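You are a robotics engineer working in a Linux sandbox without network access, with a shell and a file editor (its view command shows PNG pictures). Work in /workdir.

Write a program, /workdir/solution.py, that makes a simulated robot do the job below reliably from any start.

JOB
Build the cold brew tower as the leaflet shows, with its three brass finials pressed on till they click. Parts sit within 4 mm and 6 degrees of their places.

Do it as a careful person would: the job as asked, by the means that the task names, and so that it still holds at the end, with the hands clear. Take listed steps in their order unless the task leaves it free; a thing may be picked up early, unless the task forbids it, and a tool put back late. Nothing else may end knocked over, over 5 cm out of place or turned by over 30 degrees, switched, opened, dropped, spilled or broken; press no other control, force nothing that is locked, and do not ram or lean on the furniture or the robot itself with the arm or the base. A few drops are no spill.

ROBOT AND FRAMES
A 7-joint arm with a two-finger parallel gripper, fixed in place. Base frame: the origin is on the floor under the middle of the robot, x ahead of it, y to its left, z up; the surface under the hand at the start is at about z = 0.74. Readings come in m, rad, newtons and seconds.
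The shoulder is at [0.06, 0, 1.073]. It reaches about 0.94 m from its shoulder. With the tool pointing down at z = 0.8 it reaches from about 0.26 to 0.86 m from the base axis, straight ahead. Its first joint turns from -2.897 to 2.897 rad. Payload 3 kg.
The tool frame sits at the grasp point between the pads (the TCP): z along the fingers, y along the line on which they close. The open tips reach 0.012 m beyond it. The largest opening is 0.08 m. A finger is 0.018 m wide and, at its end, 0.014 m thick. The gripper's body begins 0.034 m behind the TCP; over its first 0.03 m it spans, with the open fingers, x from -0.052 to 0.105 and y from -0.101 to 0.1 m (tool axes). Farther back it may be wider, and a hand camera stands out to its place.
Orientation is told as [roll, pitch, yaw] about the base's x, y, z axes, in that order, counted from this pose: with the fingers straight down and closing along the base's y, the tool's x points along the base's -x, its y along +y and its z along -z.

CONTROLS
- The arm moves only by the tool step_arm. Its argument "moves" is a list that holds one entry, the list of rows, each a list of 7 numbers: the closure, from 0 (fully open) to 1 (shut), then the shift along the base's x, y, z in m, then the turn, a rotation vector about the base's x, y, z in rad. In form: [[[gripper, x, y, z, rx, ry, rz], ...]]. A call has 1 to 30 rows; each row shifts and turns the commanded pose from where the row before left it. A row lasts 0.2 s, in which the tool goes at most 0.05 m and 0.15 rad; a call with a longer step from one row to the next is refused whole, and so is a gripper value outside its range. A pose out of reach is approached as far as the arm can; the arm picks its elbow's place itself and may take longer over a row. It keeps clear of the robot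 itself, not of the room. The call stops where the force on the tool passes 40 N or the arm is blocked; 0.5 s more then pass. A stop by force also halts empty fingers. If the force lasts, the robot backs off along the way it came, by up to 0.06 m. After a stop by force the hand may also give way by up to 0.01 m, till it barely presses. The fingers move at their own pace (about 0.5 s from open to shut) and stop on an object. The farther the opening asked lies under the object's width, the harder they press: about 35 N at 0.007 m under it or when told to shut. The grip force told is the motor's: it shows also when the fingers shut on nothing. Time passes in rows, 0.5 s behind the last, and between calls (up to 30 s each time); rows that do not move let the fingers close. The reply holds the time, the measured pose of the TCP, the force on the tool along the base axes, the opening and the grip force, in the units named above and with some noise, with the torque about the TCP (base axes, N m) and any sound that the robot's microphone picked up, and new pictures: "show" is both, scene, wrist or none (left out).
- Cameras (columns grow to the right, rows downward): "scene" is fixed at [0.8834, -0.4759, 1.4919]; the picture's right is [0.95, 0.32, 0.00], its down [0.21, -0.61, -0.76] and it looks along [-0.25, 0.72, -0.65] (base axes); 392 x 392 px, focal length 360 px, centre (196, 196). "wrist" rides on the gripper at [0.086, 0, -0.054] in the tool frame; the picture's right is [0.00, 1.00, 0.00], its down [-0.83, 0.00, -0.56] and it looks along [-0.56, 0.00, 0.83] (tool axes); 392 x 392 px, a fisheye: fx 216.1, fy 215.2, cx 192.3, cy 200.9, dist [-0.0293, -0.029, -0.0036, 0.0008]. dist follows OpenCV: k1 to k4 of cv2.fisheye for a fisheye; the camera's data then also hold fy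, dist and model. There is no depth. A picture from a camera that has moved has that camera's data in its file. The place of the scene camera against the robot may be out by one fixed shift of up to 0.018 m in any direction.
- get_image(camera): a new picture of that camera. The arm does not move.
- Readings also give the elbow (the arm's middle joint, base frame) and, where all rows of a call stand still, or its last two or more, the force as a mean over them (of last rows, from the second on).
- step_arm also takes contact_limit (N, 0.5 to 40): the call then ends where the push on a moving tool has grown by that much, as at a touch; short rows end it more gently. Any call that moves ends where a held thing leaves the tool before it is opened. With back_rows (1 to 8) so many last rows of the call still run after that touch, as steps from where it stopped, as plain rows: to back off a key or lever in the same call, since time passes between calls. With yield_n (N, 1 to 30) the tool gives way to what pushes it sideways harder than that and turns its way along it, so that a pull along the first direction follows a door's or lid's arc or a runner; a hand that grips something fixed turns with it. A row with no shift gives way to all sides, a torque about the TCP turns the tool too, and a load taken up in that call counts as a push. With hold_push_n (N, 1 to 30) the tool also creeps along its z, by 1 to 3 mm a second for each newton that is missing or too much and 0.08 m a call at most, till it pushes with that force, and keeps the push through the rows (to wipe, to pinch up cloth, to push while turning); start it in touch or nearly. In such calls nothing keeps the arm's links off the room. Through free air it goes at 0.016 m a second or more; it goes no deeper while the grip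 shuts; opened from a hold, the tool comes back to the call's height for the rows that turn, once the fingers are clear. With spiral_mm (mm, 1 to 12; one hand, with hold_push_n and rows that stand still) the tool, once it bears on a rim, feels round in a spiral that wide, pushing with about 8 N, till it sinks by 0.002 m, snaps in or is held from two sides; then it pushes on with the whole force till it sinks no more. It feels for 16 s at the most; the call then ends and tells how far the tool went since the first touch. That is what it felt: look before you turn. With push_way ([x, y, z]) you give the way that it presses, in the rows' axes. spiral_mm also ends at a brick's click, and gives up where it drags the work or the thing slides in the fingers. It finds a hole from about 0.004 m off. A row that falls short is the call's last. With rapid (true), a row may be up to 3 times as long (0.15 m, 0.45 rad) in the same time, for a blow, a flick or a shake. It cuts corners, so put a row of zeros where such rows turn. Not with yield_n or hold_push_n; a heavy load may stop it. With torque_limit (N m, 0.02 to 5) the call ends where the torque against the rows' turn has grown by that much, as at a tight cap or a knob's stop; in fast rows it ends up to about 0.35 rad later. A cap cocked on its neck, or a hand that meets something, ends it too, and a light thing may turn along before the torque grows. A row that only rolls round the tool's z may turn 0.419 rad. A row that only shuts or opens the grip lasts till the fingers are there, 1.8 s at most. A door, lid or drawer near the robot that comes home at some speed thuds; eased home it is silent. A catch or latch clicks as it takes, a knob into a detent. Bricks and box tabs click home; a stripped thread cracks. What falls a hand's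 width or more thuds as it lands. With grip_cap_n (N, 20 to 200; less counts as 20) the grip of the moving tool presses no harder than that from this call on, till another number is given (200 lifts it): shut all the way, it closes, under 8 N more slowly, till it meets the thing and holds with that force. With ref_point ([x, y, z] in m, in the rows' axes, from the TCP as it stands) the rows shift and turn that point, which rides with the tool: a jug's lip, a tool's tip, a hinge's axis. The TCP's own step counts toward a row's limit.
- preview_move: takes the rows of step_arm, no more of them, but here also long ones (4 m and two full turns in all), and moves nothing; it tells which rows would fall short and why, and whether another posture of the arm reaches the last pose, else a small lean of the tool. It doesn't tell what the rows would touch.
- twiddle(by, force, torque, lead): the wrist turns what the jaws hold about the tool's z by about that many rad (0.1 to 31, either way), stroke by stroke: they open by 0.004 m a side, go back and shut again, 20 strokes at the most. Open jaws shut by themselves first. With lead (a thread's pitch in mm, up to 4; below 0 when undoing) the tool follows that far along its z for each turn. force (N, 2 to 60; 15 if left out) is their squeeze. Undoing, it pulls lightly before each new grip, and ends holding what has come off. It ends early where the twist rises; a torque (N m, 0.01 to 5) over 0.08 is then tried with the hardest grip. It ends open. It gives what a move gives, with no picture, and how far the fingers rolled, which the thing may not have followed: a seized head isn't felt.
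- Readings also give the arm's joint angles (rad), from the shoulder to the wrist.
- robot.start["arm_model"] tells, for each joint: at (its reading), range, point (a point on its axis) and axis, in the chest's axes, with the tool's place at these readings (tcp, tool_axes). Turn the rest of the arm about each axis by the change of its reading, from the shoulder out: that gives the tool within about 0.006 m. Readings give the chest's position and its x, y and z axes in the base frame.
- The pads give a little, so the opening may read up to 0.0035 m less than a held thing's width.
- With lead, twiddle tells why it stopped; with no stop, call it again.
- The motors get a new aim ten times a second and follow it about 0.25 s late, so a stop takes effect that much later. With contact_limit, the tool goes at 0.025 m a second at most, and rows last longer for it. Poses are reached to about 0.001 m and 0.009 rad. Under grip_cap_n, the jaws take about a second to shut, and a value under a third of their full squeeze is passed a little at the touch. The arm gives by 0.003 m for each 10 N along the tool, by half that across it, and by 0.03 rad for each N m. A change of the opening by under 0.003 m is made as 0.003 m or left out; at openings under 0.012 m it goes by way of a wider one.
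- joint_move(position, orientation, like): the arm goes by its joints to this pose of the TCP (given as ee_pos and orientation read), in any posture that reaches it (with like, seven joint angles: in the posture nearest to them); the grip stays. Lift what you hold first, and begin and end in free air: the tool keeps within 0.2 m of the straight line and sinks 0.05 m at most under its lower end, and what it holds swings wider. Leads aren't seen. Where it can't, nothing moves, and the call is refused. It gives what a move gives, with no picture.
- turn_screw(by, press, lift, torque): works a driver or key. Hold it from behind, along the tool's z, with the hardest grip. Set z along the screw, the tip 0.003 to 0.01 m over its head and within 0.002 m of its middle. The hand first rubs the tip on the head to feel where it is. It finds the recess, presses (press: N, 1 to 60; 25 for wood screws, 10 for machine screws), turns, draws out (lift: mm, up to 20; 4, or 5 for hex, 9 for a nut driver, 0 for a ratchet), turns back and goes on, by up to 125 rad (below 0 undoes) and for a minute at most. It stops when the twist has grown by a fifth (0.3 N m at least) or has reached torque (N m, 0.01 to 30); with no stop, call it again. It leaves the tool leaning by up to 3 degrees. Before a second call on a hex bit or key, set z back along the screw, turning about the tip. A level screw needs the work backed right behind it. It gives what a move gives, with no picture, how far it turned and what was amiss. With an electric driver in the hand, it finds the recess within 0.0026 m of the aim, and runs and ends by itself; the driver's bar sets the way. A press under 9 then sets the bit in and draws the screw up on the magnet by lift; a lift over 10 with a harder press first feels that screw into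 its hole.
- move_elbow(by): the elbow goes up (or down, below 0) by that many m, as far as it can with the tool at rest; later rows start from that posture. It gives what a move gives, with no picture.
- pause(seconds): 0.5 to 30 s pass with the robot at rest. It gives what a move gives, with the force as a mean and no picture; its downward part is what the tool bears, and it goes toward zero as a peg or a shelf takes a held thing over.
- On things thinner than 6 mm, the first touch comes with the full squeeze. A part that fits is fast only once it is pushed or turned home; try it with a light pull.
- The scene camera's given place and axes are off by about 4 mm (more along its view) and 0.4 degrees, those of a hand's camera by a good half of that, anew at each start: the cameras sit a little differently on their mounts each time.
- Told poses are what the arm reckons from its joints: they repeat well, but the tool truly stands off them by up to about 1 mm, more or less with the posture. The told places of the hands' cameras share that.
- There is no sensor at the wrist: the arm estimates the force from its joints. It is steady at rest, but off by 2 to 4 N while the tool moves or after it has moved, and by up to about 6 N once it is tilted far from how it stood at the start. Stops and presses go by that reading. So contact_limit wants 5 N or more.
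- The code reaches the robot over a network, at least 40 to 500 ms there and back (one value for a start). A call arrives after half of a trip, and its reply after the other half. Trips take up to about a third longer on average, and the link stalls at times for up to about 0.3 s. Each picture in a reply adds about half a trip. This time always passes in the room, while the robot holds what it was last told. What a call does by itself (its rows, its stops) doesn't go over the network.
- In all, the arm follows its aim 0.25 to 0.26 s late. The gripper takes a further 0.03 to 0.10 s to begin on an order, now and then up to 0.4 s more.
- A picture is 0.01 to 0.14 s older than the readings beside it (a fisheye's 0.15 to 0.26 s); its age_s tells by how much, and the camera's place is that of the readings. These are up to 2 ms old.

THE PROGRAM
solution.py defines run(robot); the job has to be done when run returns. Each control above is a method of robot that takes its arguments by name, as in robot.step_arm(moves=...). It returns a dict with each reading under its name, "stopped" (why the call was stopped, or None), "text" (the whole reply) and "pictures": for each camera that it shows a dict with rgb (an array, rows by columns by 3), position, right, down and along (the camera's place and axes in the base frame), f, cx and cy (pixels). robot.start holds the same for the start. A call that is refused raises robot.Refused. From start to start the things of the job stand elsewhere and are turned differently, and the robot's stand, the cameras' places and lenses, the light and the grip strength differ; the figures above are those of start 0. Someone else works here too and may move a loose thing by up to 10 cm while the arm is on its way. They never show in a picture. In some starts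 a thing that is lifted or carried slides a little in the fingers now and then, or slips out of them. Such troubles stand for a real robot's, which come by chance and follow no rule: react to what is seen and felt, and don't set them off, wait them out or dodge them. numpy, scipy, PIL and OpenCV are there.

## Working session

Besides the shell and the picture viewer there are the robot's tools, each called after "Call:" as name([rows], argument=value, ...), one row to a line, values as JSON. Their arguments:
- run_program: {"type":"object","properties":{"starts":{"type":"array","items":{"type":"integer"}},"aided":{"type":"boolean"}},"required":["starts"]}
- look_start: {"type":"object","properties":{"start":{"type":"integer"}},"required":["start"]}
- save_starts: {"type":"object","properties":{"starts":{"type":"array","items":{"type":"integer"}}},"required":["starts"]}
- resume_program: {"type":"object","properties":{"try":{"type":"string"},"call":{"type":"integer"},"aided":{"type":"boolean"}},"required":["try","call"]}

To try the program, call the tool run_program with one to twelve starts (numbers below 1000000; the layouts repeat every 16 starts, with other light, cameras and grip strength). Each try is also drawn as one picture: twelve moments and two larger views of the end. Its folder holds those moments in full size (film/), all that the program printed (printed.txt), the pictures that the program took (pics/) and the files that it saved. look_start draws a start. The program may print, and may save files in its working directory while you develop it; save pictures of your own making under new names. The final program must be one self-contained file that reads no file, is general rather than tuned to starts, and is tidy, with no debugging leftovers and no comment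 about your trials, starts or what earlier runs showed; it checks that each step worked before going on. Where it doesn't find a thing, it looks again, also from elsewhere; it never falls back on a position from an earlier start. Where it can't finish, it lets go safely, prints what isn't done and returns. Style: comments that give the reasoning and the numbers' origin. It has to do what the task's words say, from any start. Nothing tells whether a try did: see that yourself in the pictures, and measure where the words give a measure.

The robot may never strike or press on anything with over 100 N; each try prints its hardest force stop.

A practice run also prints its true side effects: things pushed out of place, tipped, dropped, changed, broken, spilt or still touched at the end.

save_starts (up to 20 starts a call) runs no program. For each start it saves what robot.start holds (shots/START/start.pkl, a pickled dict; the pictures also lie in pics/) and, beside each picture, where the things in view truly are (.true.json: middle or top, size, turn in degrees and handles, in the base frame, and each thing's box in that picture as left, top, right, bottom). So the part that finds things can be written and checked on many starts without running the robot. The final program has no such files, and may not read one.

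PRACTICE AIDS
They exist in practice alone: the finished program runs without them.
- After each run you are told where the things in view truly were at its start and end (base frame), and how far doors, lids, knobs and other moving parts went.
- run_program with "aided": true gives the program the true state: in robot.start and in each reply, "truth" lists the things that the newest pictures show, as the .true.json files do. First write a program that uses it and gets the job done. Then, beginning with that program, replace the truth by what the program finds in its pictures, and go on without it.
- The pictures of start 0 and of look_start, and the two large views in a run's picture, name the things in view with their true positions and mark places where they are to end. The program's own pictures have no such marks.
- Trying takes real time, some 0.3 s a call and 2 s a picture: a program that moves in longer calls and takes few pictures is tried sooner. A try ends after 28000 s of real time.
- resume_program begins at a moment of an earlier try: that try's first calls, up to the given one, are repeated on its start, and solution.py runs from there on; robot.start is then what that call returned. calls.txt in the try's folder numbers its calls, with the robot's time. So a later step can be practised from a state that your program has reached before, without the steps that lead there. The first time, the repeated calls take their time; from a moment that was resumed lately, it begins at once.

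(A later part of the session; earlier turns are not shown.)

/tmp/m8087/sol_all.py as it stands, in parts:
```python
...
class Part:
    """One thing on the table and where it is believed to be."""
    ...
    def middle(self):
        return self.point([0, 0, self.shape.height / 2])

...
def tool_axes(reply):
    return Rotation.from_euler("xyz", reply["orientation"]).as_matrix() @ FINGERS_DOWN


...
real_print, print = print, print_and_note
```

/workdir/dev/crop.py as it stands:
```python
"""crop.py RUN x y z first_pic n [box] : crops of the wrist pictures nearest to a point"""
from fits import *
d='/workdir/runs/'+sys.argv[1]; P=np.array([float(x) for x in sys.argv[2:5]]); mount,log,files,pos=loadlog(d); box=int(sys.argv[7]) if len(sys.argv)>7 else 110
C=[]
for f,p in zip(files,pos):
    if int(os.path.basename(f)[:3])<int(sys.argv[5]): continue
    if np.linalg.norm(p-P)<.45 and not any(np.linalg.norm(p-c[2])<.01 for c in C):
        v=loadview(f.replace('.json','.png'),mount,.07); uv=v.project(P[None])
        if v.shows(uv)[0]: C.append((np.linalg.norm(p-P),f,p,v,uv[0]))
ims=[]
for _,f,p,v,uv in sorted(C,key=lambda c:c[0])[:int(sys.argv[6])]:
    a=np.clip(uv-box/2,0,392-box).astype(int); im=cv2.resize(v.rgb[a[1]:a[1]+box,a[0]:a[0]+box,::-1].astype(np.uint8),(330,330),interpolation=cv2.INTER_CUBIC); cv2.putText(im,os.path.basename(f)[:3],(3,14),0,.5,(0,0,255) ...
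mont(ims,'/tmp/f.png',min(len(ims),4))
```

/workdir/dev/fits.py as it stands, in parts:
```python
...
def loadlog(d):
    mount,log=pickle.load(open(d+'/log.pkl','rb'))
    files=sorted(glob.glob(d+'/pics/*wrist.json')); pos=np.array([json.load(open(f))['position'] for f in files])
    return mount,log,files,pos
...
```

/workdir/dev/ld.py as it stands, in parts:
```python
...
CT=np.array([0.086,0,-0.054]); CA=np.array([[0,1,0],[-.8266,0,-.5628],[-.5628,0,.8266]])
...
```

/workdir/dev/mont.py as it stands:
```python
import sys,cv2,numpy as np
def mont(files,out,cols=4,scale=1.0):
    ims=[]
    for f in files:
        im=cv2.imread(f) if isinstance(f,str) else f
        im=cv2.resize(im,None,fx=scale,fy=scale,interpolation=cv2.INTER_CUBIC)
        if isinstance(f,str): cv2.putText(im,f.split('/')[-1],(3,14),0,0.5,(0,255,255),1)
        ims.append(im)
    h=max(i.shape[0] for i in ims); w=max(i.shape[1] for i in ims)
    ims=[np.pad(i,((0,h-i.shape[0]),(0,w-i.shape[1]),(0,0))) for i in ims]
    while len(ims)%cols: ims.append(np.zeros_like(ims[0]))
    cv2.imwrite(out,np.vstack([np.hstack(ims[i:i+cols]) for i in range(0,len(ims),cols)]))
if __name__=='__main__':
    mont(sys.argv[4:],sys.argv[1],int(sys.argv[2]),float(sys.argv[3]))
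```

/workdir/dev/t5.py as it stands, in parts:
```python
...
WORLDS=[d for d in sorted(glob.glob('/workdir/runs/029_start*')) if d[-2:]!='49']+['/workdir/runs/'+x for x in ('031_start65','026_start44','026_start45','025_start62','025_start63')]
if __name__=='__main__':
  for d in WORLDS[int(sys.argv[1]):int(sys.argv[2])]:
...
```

```bash
cd /workdir/dev; python3 - <<'EOF'
import json,glob,os
for r in ('033_start200',):
    print(open('/workdir/runs/%s/calls.txt'%r).read().split('\n')[98][:200])
EOF
python3 crop.py 033_start200 .457 .435 .75 100 4 170; cp /tmp/f.png /tmp/f1.png; python3 crop.py 033_start204 .749 .284 .751 280 4 170; cp /tmp/f.png /tmp/f2.png;  python3 crop.py 033_start207 .734 .359 .751 280 4 170; python3 mont.py /tmp/f.png 1 1 /tmp/f1.png /tmp/f2.png /tmp/f.png; awk '/DROP filter/{f=1} f' ../runs/033_start204/notes.txt | head -12 | cut -c1-200
```

```text
99 276.6 s step_arm
  645   !! DROP filter 4 [0.697 0.245 0.922] thud 0.0
  648   !! the held thing left the tool {} [ 0.21  0.48  0.19  1.57 -0.09  1.11  0.05]
PRINT filter: the filter slipped out of the fingers
  654   rated 34/0.60(0.800 0.334 0.752 y-0.68 l1.76) 29/0.50(0.813 0.319 0.752 y2.13 l1.76) 27/0.55(0.731 0.394 0.752 y2.15 l1.76) 25/0.48(0.723 0.403 0.752 y-0.67 l1.76)
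  654 again filter [0.8   0.334 0.752] lean 1.76 sup 0.60
  661   rated 37/0.45(0.888 0.241 0.751 y2.19 l1.76) 37/0.49(0.869 0.261 0.752 y-0.67 l1.76) 35/0.47(0.775 0.363 0.751 y2.18 l1.76) 17/0.38(0.769 0.369 0.752 y-0.68 l1.76)
  661 again close filter [0.888 0.241 0.751] lean 1.76 yaw 2.19 sup 0.45
  661   locate filter        sup 0.46 d [-2.6  0.  -0. ] [  0.  -0. -38.]
  661   locate filter        sup 0.64 d [ 1.  -0.2 -0.1] [-0. -0. 11.]
PRINT filter: no room for a grip on the filter
PRINT filter: no room for a grip on the filter
PRINT filter: no room for a grip on the filter
```

View /tmp/f.png

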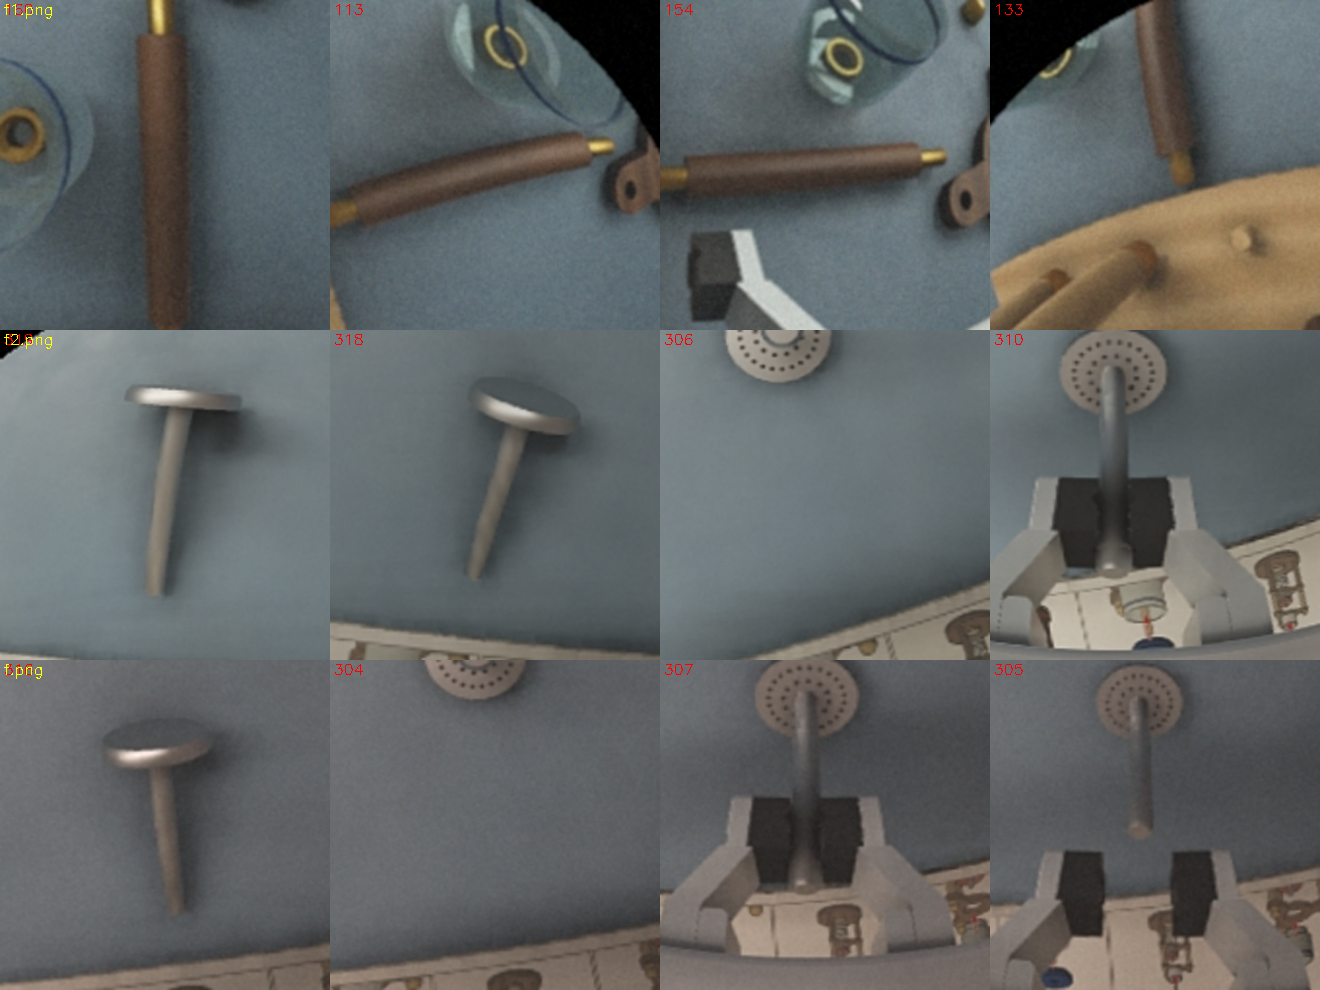

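```bash
cd /workdir/dev; cat > eps.py <<'EOF'
"""search episodes of past runs: list them (python3 eps.py) and keep them in eps.pkl"""
from t5 import *
from fits import loadlog
import re
def episodes(d):
    mount,log,files,pos=loadlog(d); notes=open(d+'/notes.txt').read().split('\n')
    A=[(int(m[1]),bool(m[2]),m[3].strip(),np.array(m[4].split(),float),l) for l in notes if (m:=re.match(r'\s*(\d+) again( close)? ([a-z ]+) \[([^\]]*)\]',l))]
    if not A: return []
    # pictures in the order of the log
    cams=[(e[1]['clock'],np.array(e[1]['ee_pos'])+tool_axes(e[1])@CT,e[1],i) for i,e in enumerate(log) if e[0]=='call']
    def pic(c,after):
        j=[k for k in np.flatnonzero(np.linalg.norm(pos-c[1],axis=1)<.0006) if k>after]
        return j[0] if j else None
    seq=[]; last=-1
    for c in cams:
        j=pic(c,last)
        if j is not None and (j<=last+1 or not seq): seq.append((c[0],j,c[2],c[3])); last=j
    out=[]; cur=None
    for t,close,kind,at,l in A:
        k=[n for n,s in enumerate(seq) if round(s[0])<=t]
        if not k: continue
        n=k[-1]
        if cur is None or cur['kind']!=kind or any(e[0]=='fit' and e[1] in('ref','hand') for e in log[cur['li']:seq[n][3]]):
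            before=[e for e in log[:seq[n][3]] if e[0]=='fit']
            cur=dict(run=d,kind=kind,n0=n,steps=[],others=before[-1][7]+([before[-1][5]] if before[-1][4][0]!=kind else []) if before else [],tag=before[-1][1] if before else '',mount=mount); out.append(cur)
        cur['li']=seq[n][3]
        use=seq[max(n-(1 if close else 2),cur['n0']):n+1]
        cur['steps'].append(dict(t=t,close=close,at=at,views=[(files[s[1]].replace('.json','.png'),s[2]['opening']) for s in use],tcp=np.array(seq[n][2]['ee_pos']),line=l))
    for cur in out:
        after=[e for e in log[cur['li']:] if e[0]=='fit' and e[4][0]==cur['kind'] and e[1]=='ref']
        last=[s for s in cur['steps'] if s['close']]
        near=[e for e in after if last and np.linalg.norm(Part(*e[4]).middle-last[-1]['at'])<.012]
        cur['truth']=near[0][4] if near else None
    return out
if __name__=='__main__':
    E=[]
    for d in sorted(sum([glob.glob('/workdir/runs/%s_start*'%r) for r in ('027','028','029','030','031','032','033','034','035','036','037')],[])):
        if os.path.exists(d+'/log.pkl'): E+=episodes(d)
    pickle.dump(E,open('eps.pkl','wb'))
    for i,e in enumerate(E):
        T=e['truth'] and Part(*e['truth'])
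        if not T or T.lying: print(i,e['run'][-12:],e['kind'],e['tag'],len(e['steps']),'t',e['steps'][0]['t'],T and (T.middle.round(3).tolist(),round(T.lean,2)))
    print(len(E))
EOF
python3 eps.py
```

```text
0 /027_start44 walnut post locate 2 t 156 ([0.523, 0.485, 0.749], np.float64(1.57))
2 /027_start44 carafe locate 37 t 433 None
3 /028_start35 walnut post ref 4 t 185 ([0.545, 0.527, 0.75], np.float64(1.57))
4 /028_start44 walnut post locate 6 t 154 ([0.235, 0.685, 0.749], np.float64(1.57))
10 /028_start44 needle locate 2 t 1454 ([0.569, 0.493, 0.745], np.float64(1.57))
21 /029_start55 water glass free 2 t 1081 ([0.625, -0.077, 0.769], np.float64(1.57))
27 /031_start65 walnut post  7 t 472 ([0.516, 0.435, 0.76], np.float64(1.4))
28 /031_start66 walnut post  5 t 267 ([0.488, 0.522, 0.757], np.float64(1.75))
29 /031_start67 walnut post locate 11 t 139 None
30 /031_start68 walnut post locate 6 t 146 None
31 /031_start69 walnut post locate 31 t 235 None
32 /032_start70 carafe  2 t 351 None
39 033_start200 walnut post  10 t 225 None
40 033_start201 walnut post  2 t 264 ([0.406, 0.533, 0.75], np.float64(1.57))
47 033_start202 walnut post  2 t 241 ([0.427, 0.494, 0.75], np.float64(1.57))
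52 033_start202 water glass  18 t 1238 ([0.781, 0.084, 0.769], np.float64(1.57))
57 033_start204 walnut post  2 t 188 ([0.361, 0.645, 0.75], np.float64(1.57))
60 033_start204 filter  2 t 654 None
64 033_start207 walnut post free 2 t 233 ([0.251, 0.707, 0.75], np.float64(1.57))
67 033_start207 filter free 2 t 667 None
68
```

```bash
cd /workdir && ls && wc -l src/*.py
```

```text
dev
pics
runs
shots
solution.py
src
start0
v
   267 src/a_shapes.py
   239 src/b_view.py
   282 src/c_map.py
   320 src/d_room.py
    92 src/e_arm.py
   230 src/f_plan.py
   307 src/g_bench.py
   410 src/h_job.py
  2147 total
```

```bash
cd /workdir && cat src/a_shapes.py src/b_view.py
```

```text
"""Build the cold brew tower in the order of the leaflet.

The wrist camera maps the table and is calibrated on the round base.  Every
part then goes through the same cycle: look, grip, measure it in the hand,
measure its seat, lower it under a force guard, check the depth, let go and
look again.  Lengths are in metres, angles in radians, all in the base frame.
"""
from dataclasses import dataclass, replace
from functools import cached_property
from itertools import chain

import cv2
import numpy as np
from scipy.optimize import least_squares
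from scipy.spatial.transform import Rotation

TABLE = 0.74                             # height of the table top
SHOULDER = np.array([0.06, 0.0, 1.073])
UP = np.array([0.0, 0.0, 1.0])
THIRDS = np.arange(3) * 2 * np.pi / 3    # the tower has three-fold symmetry


class Trouble(Exception):
    """A step did not work; the text says what was seen or felt."""


def turn(yaw=0.0, pitch=0.0):
    """Rotation by pitch about y, then by yaw about z."""
    c, s, cp, sp = np.cos(yaw), np.sin(yaw), np.cos(pitch), np.sin(pitch)
    return np.array([[c * cp, -s, c * sp], [s * cp, c, s * sp], [-sp, 0, cp]])


def heading(angle):
    angle = np.asarray(angle, float)
    return np.stack([np.cos(angle), np.sin(angle), 0 * angle], -1)


def wrap(angle, period=2 * np.pi):
    return (angle + period / 2) % period - period / 2


def polar(point):
    """Distance and azimuth of a point from the shoulder's upright axis."""
    dx, dy = point[0] - SHOULDER[0], point[1] - SHOULDER[1]
    return np.hypot(dx, dy), np.arctan2(dy, dx)


def apart(a, b):
    return np.hypot(a[0] - b[0], a[1] - b[1])


# --------------------------------------------------------------------------
# The kit.  Sizes are measured from close wrist pictures of each part and from
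# the jaws' opening on it.  A part's frame has its origin under its middle.
# --------------------------------------------------------------------------

SPACING = 0.0015    # between outline points: about 3 px at working distance
PITCH = 0.068       # radius of the circle on which the three posts stand
PIN = 0.0049        # radius of pins, tenons and the valve needle
POST = 0.0094       # radius of a post's wooden body


def ring(r, z, x=0.0, y=0.0):
    """Points and tangents of a level circle."""
    angles = np.linspace(0, 2 * np.pi, int(np.clip(2 * np.pi * r / SPACING, 16, 140)), False)
    return heading(angles) * r + [x, y, z], heading(angles + np.pi / 2)


def segment(a, b):
    a, b = np.array(a, float), np.array(b, float)
    length = np.linalg.norm(b - a)
    count = int(np.clip(length / SPACING, 3, 40))
    along = (np.arange(count)[:, None] + 0.5) / count
    return a + along * (b - a), np.tile((b - a) / length, (count, 1))


@dataclass
class Shape:
    """What a kind of part looks like, what room it takes and how it is held."""
    height: float
    solid: list          # upright cylinders (x, y, r, bottom, top)
    edges: list = ()     # sharp edges, as (points, tangents)
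    walls: list = ()     # cylinders (x, y, r, bottom, top) seen by their sides
    domes: list = ()     # half balls (x, y, r, z of the middle)
    width: float = 0.0   # between the pads
    tips: float = 0.0    # height of the fingertips over the part's foot
    clear: bool = False  # glass hides nothing behind it
    lies: float = None   # its lean when it lies on its side; flat parts do not

    @property
    def overlap(self):
        """How far the fingers reach down it, and so how far it can slide and still be held."""
        return self.height - self.tips

    def outline(self, eye):
        """Points and tangents of all edges and silhouettes seen from eye."""
        curves = list(self.edges)
        for x, y, r, bottom, top in self.walls:
            toward = np.arctan2(eye[1] - y, eye[0] - x)
            if apart(eye, (x, y)) > 1.3 * r:
                aside = np.arccos(r / apart(eye, (x, y)))
                for side in heading([toward - aside, toward + aside]) * r + [x, y, 0]:
                    curves.append(segment(side + bottom * UP, side + top * UP))
        for x, y, r, z in self.domes:
            sight = eye - [x, y, z]
            distance = np.linalg.norm(sight)
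            axes = np.linalg.svd(sight[None])[2][[1, 2, 0]]
            points, tangents = ring(r * np.sqrt(1 - (r / distance) ** 2), 0)
            points = points @ axes + sight * (r / distance) ** 2
            upper = points[:, 2] > 0
            curves.append((points[upper] + [x, y, z], tangents[upper] @ axes))
        return np.vstack([c[0] for c in curves]), np.vstack([c[1] for c in curves])


def post_shape(tenon, sleeve, shoulder, top):
    """A wooden body with a tenon or a brass sleeve below and a chamfered pin on top."""
    walls = [(0, 0, POST, tenon, shoulder), (0, 0, PIN, shoulder, top - 0.0015)]
    rings = {(POST, tenon), (POST, sleeve), (POST, shoulder), (PIN, shoulder), (PIN, top - 0.0015), (0.0034, top)}
    if tenon:
        walls.append((0, 0, PIN, 0.001, tenon))
        rings.add((PIN, 0.001))
    return Shape(top, walls + [(0, 0, 0.0034, 0, top)], [ring(*size) for size in sorted(rings)], walls,
                 width=2 * POST, tips=shoulder - 0.018, lies=np.pi / 2)


def lid_shape(r, hole):
    """A flange of 9 mm on a plug; the fingertips stay just over the flange's edge."""
    flange = (0, 0, r, 0.007, 0.016)
    edges = [ring(r, 0.016), ring(r, 0.007), ring(hole, 0.016), ring(r - 0.004, 0), ring(hole, 0)]
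    return Shape(0.016, [flange, (0, 0, r - 0.004, 0, 0.007)], edges, [flange], width=2 * r, tips=0.0075)


def glass_shape(r, height, band, foot):
    """A glass with walls of 3 mm and a coloured band, maybe on a narrower foot."""
    return Shape(height, [(0, 0, r, foot, height), (0, 0, 0.022, 0, foot)],
                 [ring(r, band - 0.0022), ring(r, band + 0.0022), ring(r, height), ring(r - 0.003, height)],
                 [(0, 0, r, foot, height)], width=2 * r, tips=max(height - 0.038, foot + 0.005), clear=True, lies=np.pi / 2)


def shelf_shape():
    """A ring with three arms 30 mm wide, each with a hole for a pin."""
    top, outer, half = 0.012, 0.0405, 0.015
    edges, solid = [ring(0.0235, top)], [(0, 0, outer, 0, top)]
    rim, rim_tangents = ring(outer, top)
    bare = np.abs(wrap(np.arctan2(rim[:, 1], rim[:, 0]), THIRDS[1])) > 0.45
    edges.append((rim[bare], rim_tangents[bare]))
    for way, across in zip(heading(THIRDS), heading(THIRDS + np.pi / 2)):
        end, end_tangents = ring(half, top, *way[:2] * (PITCH - 0.0006))
        beyond = end @ way > PITCH
        edges += [ring(0.006, top, *way[:2] * PITCH), (end[beyond], end_tangents[beyond])]
        for side in (-half * across + top * UP, half * across + top * UP):
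            edges.append(segment(side + outer * way, side + PITCH * way))
        solid += [(*way[:2] * r, half, 0, top) for r in (0.043, 0.055, PITCH)]
    return Shape(top, solid, edges, width=2 * half, tips=0.002)


# Places in the rack's frame: walnut posts and needle in one row at 50 mm,
# beech posts in a second row between them.  z is each part's foot.
RACK_PLACES = ([("walnut post", (x, 0.025, 0.008)) for x in (0.025, -0.025, -0.075)]
               + [("beech post", (x, -0.025, 0.024)) for x in (0.05, 0.0, -0.05)]
               + [("needle", (0.075, 0.025, 0.006))])
RACK_CORNERS = np.array([[x * 0.1, y * 0.05, 0.024] for x, y in ((1, 1), (-1, 1), (-1, -1), (1, -1))])

SHAPES = {
    "base": Shape(0.026, [(0, 0, 0.09, 0.004, 0.026)],
                  [ring(0.09, 0.026), ring(0.09, 0.004), ring(0.03, 0.026)]
                  + [ring(0.0052, 0.026, *way[:2] * PITCH) for way in heading(THIRDS)]),
    "rack": Shape(0.024, [(x, y, r, 0, 0.024)    # its box, filled with ever smaller cylinders
                          for r, xs, ys in ((0.051, np.linspace(-0.05, 0.05, 5), (0,)), (0.026, (-0.075, 0.075), (-0.025, 0, 0.025)),
                                            (0.011, (-0.091, 0.091), (-0.041, 0.041))) for x in xs for y in ys],
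                  [segment(RACK_CORNERS[i - 1], RACK_CORNERS[i]) for i in range(4)]),
    "walnut post": post_shape(0.016, 0.016, 0.136, 0.162),
    "beech post": post_shape(0.0, 0.015, 0.100, 0.122),
    "needle": Shape(0.105, [(0, 0, PIN, 0.0023, 0.104), (0, 0, 0.003, 0, 0.105)], [ring(0.0039, 0.105), ring(PIN, 0.0023)],
                    [(0, 0, PIN, 0.0023, 0.104)], width=2 * PIN, tips=0.075, lies=np.pi / 2),
    "coaster": Shape(0.016, [(0, 0, 0.0289, 0, 0.016)],
                     [ring(0.0289, 0.016), ring(0.026, 0.016), ring(0.0289, 0.0013)],
                     [(0, 0, 0.0289, 0.001, 0.016)], width=0.058, tips=0.006),
    "carafe": glass_shape(0.025, 0.072, 0.058, 0.0),
    "grounds glass": glass_shape(0.027, 0.056, 0.046, 0.02),
    "water glass": glass_shape(0.029, 0.075, 0.065, 0.02),
    "white lid": lid_shape(0.025, 0.0079),
    "red lid": lid_shape(0.027, 0.0064),
    "blue lid": lid_shape(0.029, 0.0064),
    "filter": Shape(0.080, [(0, 0, 0.0185, 0, 0.0048), (0, 0, 0.004, 0, 0.080)],
                    [ring(0.0185, 0.0048), ring(0.004, 0.0048), ring(0.0038, 0.080)], [(0, 0, 0.004, 0.005, 0.079)],
                    width=0.008, tips=0.056, lies=1.76),
    "finial": Shape(0.024, [(0, 0, 0.0098, 0, 0.012), (0, 0, 0.0067, 0, 0.0205), (0, 0, 0.002, 0, 0.023)],
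                    [ring(0.0098, 0.0013)], [(0, 0, 0.0098, 0.001, 0.012)], [(0, 0, 0.0095, 0.0138)],
                    width=0.0196, tips=0.002, lies=np.pi / 2),
    "shelf": shelf_shape(),
    "leaflet": Shape(0.26, [(0, 0, 0, 0, 0)]),
}
PERIODS = {"base": THIRDS[1], "shelf": THIRDS[1], "rack": np.pi, "leaflet": 2 * np.pi}    # all else is round


@dataclass(eq=False)
class Part:
    """One thing on the table and where it is believed to be."""
    kind: str
    at: np.ndarray
    axes: np.ndarray
    built: bool = False     # it is a part of the tower
    racked: bool = False    # it stands in the rack
    shape: Shape = None

    def __post_init__(self):
        self.shape = self.shape or SHAPES[self.kind]

    @property
    def yaw(self):
        return np.arctan2(-self.axes[0, 1], self.axes[1, 1])

    @property
    def lean(self):
        return np.arccos(np.clip(self.axes[2, 2], -1, 1))

    @property
    def lying(self):
        return self.lean > 0.3

    @property
    def middle(self):
        return self.point([0, 0, self.shape.height / 2])

    @property
    def lowest(self):
        _, _, r, bottom, top = np.array(self.shape.solid, float).T
        return self.at[2] + (np.minimum(bottom * self.axes[2, 2], top * self.axes[2, 2]) - r * np.sin(self.lean)).min()

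    def point(self, local):
        return self.at + np.asarray(local, float) @ self.axes.T

    def cylinders(self):
        """The room it takes, as upright cylinders (x, y, r, bottom, top) in the base frame."""
        if self.lying:    # a row of them along its axis
            row = np.array([(x, y, z, r) for x, y, r, bottom, top in self.shape.solid
                            for z in np.linspace(bottom, top, 2 + int((top - bottom) / max(r, 0.008)))])
            middles, radii = self.point(row[:, :3]), row[:, 3]
            return np.c_[middles[:, :2], radii, middles[:, 2] - radii, middles[:, 2] + radii]
        solid = np.array(self.shape.solid, float)
        middles = self.point(np.c_[solid[:, :2], solid[:, 3:].mean(1)])
        half = (solid[:, 4] - solid[:, 3]) / 2
        return np.c_[middles[:, :2], solid[:, 2], middles[:, 2] - half, middles[:, 2] + half]


def resting(kind, middle, yaw=0.0, lean=0.0, floor=TABLE):
    """A part that rests on a level floor, with its top leaning toward yaw."""
    part = Part(kind, np.zeros(3), turn(yaw, lean))
    part.at = np.r_[middle[:2] - part.middle[:2], floor - (part.lowest if lean else 0)]
    return part


def cylinders_of(parts):
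    return np.vstack([part.cylinders() for part in parts] + [np.zeros((0, 5))])


def as_one(group):
    """Upright parts that move together, as one part in the place of the first."""
    first, whole = group[0], Shape(0.0, [], [], [], [])
    for part in (part for part in group if not part.shape.clear):
        at, axes = (part.at - first.at) @ first.axes, first.axes.T @ part.axes
        whole.edges += [(at + points @ axes.T, tangents @ axes.T) for points, tangents in part.shape.edges]
        for all_of_them, own in ((whole.solid, part.shape.solid), (whole.walls, part.shape.walls)):
            all_of_them += [(*(at + axes @ [x, y, 0])[:2], r, at[2] + bottom, at[2] + top) for x, y, r, bottom, top in own]
    whole.height = max(cylinder[4] for cylinder in whole.solid)
    return replace(first, shape=whole)

# --------------------------------------------------------------------------
# Pictures, and fitting the outline of a part to their edges.
# --------------------------------------------------------------------------

FINGERS_DOWN = np.diag([-1.0, 1.0, -1.0])    # tool axes at orientation [0, 0, 0]


def tool_axes(reply):
    return Rotation.from_euler("xyz", reply["orientation"]).as_matrix() @ FINGERS_DOWN


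def box_corners(x, y, z):
    return np.array([[a, b, c] for a in x for b in y for c in z])


class View:
    """A picture with its camera.  mount corrects the told camera: a shift and a
    turn in the camera's own axes, and a relative change of the focal length."""

    def __init__(self, reply, camera, mount):
        self.picture = picture = reply["pictures"][camera]
        left, _, right = np.linalg.svd([picture["right"], picture["down"], picture["along"]])
        self.told_axes = left @ right
        self.rgb = np.asarray(picture["rgb"], np.float32)
        smooth = cv2.GaussianBlur(self.rgb, (0, 0), 1.0)
        self.slopes = [cv2.Sobel(smooth, cv2.CV_32F, dx, 1 - dx, ksize=1) for dx in (1, 0)]
        self.remount(mount)
        rows, columns = np.indices(self.rgb.shape[:2])
        self.free = np.ones(rows.shape, np.uint8)
        self.free[:3] = self.free[-3:] = self.free[:, :3] = self.free[:, -3:] = 0
        if camera == "wrist":
            self.mask_hand(reply, columns - picture["cx"], rows - picture["cy"])

    def remount(self, mount):
        self.eye = self.picture["position"] + mount[:3] @ self.told_axes
        self.axes = Rotation.from_rotvec(mount[3:6]).as_matrix() @ self.told_axes
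        self.focal = (1 + mount[6]) * np.array([self.picture["f"], self.picture.get("fy", self.picture["f"])])

    def mask_hand(self, reply, du, dv):
        """Blank the lens's black rim, the gripper's body and the two fingers."""
        self.free[(np.hypot(du, dv) > 210) | (dv > 144 - 0.0022 * du ** 2)] = 0
        inner = reply["opening"] / 2
        for side in (-1, 1):
            pad = box_corners((-0.011, 0.011), (inner, inner + 0.018), (-0.010, 0.014))
            root = box_corners((-0.013, 0.013), (inner + 0.002, inner + 0.034), (-0.036,))
            corners = np.vstack([pad, root]) * [1, side, 1] @ tool_axes(reply).T + reply["ee_pos"]
            cv2.fillConvexPoly(self.free, cv2.convexHull(self.project(corners).round().astype(np.int32)), 0)

    def project(self, points):
        local = (points - self.eye) @ self.axes.T
        off = np.hypot(local[..., 0], local[..., 1]) + 1e-12
        angle = np.minimum(np.arctan2(off, local[..., 2]), 1.5)
        if self.picture.get("model") == "fisheye":
            radius = angle * np.polyval([*self.picture["dist"][::-1], 1], angle ** 2)
        else:
            radius = np.tan(angle)
        centre = [self.picture["cx"], self.picture["cy"]]
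        return centre + self.focal * local[..., :2] * (radius / off)[..., None]

    def shows(self, uv):
        return sample(self.free, uv, cv2.INTER_NEAREST) > 0

    def evidence(self, uv, normal):
        """Near 1 where the colour steps across the outline; near 0 on grain, which
        makes steps of under 4 levels, and on edges that run another way."""
        right, down = (sample(slope, uv) for slope in self.slopes)
        across = ((right * normal[..., :1] + down * normal[..., 1:]) ** 2).sum(-1)
        along = (right ** 2 + down ** 2).sum(-1) - across
        return across / (across + 4 * along + 4.0 ** 2)

    def edge_near(self, uv, normal, reach):
        """Offset along each normal to the best colour step, and its strength."""
        steps = np.arange(-reach - 1, reach + 1.01, 0.5)
        line = uv[:, None] + steps[:, None] * normal[:, None]
        tangent = normal[:, None, ::-1] * [1, -1]
        profile = np.mean([sample(self.rgb, line + k * tangent) for k in (-2, -1, 0, 1, 2)], 0)
        slope = np.linalg.norm(profile[:, 2:] - profile[:, :-2], axis=2)
        before, here, after = slope[:, :-2], slope[:, 1:-1], slope[:, 2:]
        peaks = here * (here >= before) * (here >= after)
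        best = np.arange(len(uv)), (peaks * np.exp(-0.5 * (steps[2:-2] / reach) ** 2)).argmax(1)
        bend = np.minimum(before - 2 * here + after, -1e-6)[best]
        refine = np.clip(0.25 * (before - after)[best] / bend, -0.5, 0.5)
        return steps[2:-2][best[1]] + refine, peaks[best]


def sample(image, uv, how=cv2.INTER_LINEAR):
    """The image's values at pixel positions given as one or two axes of points."""
    grid = np.asarray(uv, np.float32)
    values = cv2.remap(image, grid if grid.ndim == 3 else grid[None], None, how)
    return values if grid.ndim == 3 else values[0]


def hidden(points, eye, cylinders):
    """Which points lie behind one of the upright cylinders, seen from eye."""
    x, y, r, bottom, top = cylinders.T[:, :, None]
    way = eye - points
    # The stretch of each sight line that runs at the cylinder's height, kept
    # 0.3 mm inside it so that a cylinder does not hide its own outline.
    rise = np.where(np.abs(way[:, 2]) < 1e-6, 1e-6, way[:, 2])
    ends = (np.stack([bottom + 3e-4, top - 3e-4]) - points[:, 2]) / rise
    first, last = np.maximum(ends.min(0), 0), np.minimum(ends.max(0), 1)
    dx, dy = points[:, 0] - x, points[:, 1] - y
    nearest = np.clip(-(dx * way[:, 0] + dy * way[:, 1]) / (way[:, 0] ** 2 + way[:, 1] ** 2 + 1e-12), first, last)
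    return ((first < last) & (np.hypot(dx + nearest * way[:, 0], dy + nearest * way[:, 1]) < r - 3e-4)).any(0)


def visible_outline(view, part, others):
    """Outline points of the part that the view shows, in the part's frame, and
    their normals in the picture."""
    eye = (view.eye - part.at) @ part.axes
    points, tangents = part.shape.outline(eye)
    uv = view.project(part.point(points))
    along = view.project(part.point(points + 1e-4 * tangents)) - uv
    normals = along[:, ::-1] * [1, -1] / (np.linalg.norm(along, axis=1, keepdims=True) + 1e-12)
    seen = view.shows(uv)
    seen &= ~hidden(part.point(points), view.eye, cylinders_of(o for o in others if not o.shape.clear))
    if not part.shape.clear:
        seen &= ~hidden(points, eye, np.array(part.shape.solid, float))
    return points[seen], normals[seen]


def nudged(part, change, frame, pivot):
    """The part shifted and turned about pivot; change is told in frame's axes."""
    rotation = Rotation.from_rotvec(frame @ change[3:6]).as_matrix()
    return replace(part, at=pivot + rotation @ (part.at - pivot) + frame @ change[:3], axes=rotation @ part.axes)


def fit_edges(views, others, apply, start, spread, reaches):
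    """Robust Gauss-Newton fit of an outline to the edges of some views.

    apply(values) gives the part for the unknowns; spread is how far each may
    be from zero.  Returns the values and the share of the outline that lies
    on an edge."""
    values, free = np.array(start, float), np.flatnonzero(spread)
    support = 0.0
    for reach in reaches:
        part, found = apply(values), []
        for view in views:
            points, normals = visible_outline(view, part, others)
            if len(points):
                uv = view.project(part.point(points))
                offset, strength = view.edge_near(uv, normals, reach)
                found.append((view, points, normals, uv + offset[:, None] * normals, strength))
        if sum(len(f[1]) for f in found) < 12:
            return values, 0.0

        def misses(trial):
            moved = apply(trial)
            return np.concatenate([((view.project(moved.point(points)) - edge) * normals).sum(1)
                                   for view, points, normals, edge, _ in found])

        strength = np.concatenate([f[4] for f in found])
        trust = strength ** 2 / (strength ** 2 + 6.0 ** 2)    # grain alone makes steps of about 3 levels
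        miss = misses(values)
        slopes = np.stack([(misses(values + 1e-5 * np.eye(len(values))[i]) - miss) / 1e-5 for i in free], 1)
        step = np.zeros(len(free))
        for _ in range(6):
            weight = trust / (1 + ((miss + slopes @ step) / (0.2 * reach)) ** 2)
            normal = slopes.T @ (slopes * weight[:, None]) + np.diag(spread[free] ** -2)
            step = -np.linalg.solve(normal, slopes.T @ (weight * miss) + values[free] / spread[free] ** 2)
        values[free] += step
        evidence = np.concatenate([view.evidence(edge, normals) for view, _, normals, edge, _ in found])
        support = np.mean((np.abs(miss + slopes @ step) < 0.8) * evidence)
    return values, support


def measure(views, part, others, spread, search=(), frame=np.eye(3), pivot=None):
    """Find the part near where it is believed to be.

    spread holds the likely errors of its shift and turn in frame's axes (0 for
    none); search lists (index, values) to be tried in all combinations first.
    Returns the corrected part and the share of its outline that was found."""
    pivot = part.at if pivot is None else pivot
    starts = [np.zeros(6)]
    if search:
        cells = np.indices([len(values) for _, values in search]).reshape(len(search), -1).T
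        grid = np.zeros((len(cells), 6))
        for column, (index, values) in enumerate(search):
            grid[:, index] = values[cells[:, column]]
        rotations = Rotation.from_rotvec(grid[:, 3:] @ frame.T).as_matrix().transpose(0, 2, 1)
        shifts = pivot + grid[:, None, :3] @ frame.T
        score = np.zeros(len(grid))
        for view in views:
            points, normals = visible_outline(view, part, others)
            for some in np.array_split(np.arange(len(grid)), 1 + len(grid) // 2000) if len(points) else ():
                placed = (part.point(points) - pivot) @ rotations[some] + shifts[some]
                score[some] += view.evidence(view.project(placed), normals).sum(1)
        # Rings lie close together, so the three best distinct placings all get a fit.
        for _ in range(3):
            best = score.argmax()
            starts.append(grid[best])
            score[np.abs(cells - cells[best]).max(1) <= 1] = -1
    fits = [fit_edges(views, others, lambda v: nudged(part, v, frame, pivot), start, np.array(spread, float),
                      (3, 2, 2, 1.5, 1.5)) for start in starts]
    # A fit from the believed place wins a near tie.
    values, support = fits[np.argmax([fit[1] + 0.04 * (number == 0) for number, fit in enumerate(fits)])]
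    return nudged(part, values, frame, pivot), support


def in_sight(view, part, others):
    """The share of the part's outline that the view should show."""
    whole = part.shape.outline((view.eye - part.at) @ part.axes)[0]
    return len(visible_outline(view, part, others)[0]) / len(whole)


def span(reach, step):
    return np.arange(-reach, reach + step / 2, step)


def calibrate(views, base, others, mount, doubt):
    """Fit the wrist camera's mount and the base's place to views of the base;
    mount is the best guess so far, and doubt scales how far it may be out.
    Returns the mount, the base and the share of its outline that was found."""
    base = resting("base", base.at, base.yaw)

    def apply(values):
        for view in views:
            view.remount(mount + values[6:])
        return nudged(base, values, np.eye(3), base.at)

    # Each view is first matched on its own, as the mount may be off by 1 cm.
    marks = np.vstack([heading(THIRDS) * PITCH, heading(THIRDS + np.pi) * PITCH]) + 0.026 * UP
    search = [(0, span(0.016, 0.002)), (1, span(0.016, 0.002)), (5, span(0.08, 0.04))]
    pixels = []
    for view in views:
        found, _ = measure([view], base, others, (0.01, 0.01, 0.005, 0, 0, 0.1), search)
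        pixels.append(view.project(found.point(marks)))
    # The camera sits some 3 mm and 0.3 degrees off its told place.
    spread = np.r_[0.01, 0.01, 1e-6, 1e-6, 1e-6, 0.1, doubt * np.array([0.003] * 3 + [0.005] * 3 + [0.002])]

    def misses(scaled):
        points = apply(scaled * spread).point(marks)
        return np.r_[np.ravel([view.project(points) - uv for view, uv in zip(views, pixels)]), 0.2 * scaled]

    start = least_squares(misses, np.zeros(13), loss="soft_l1", f_scale=0.5).x * spread
    values, support = fit_edges(views, others, apply, start, spread, (2, 2, 1.5, 1.5))
    return mount + values[6:], apply(values), support
```

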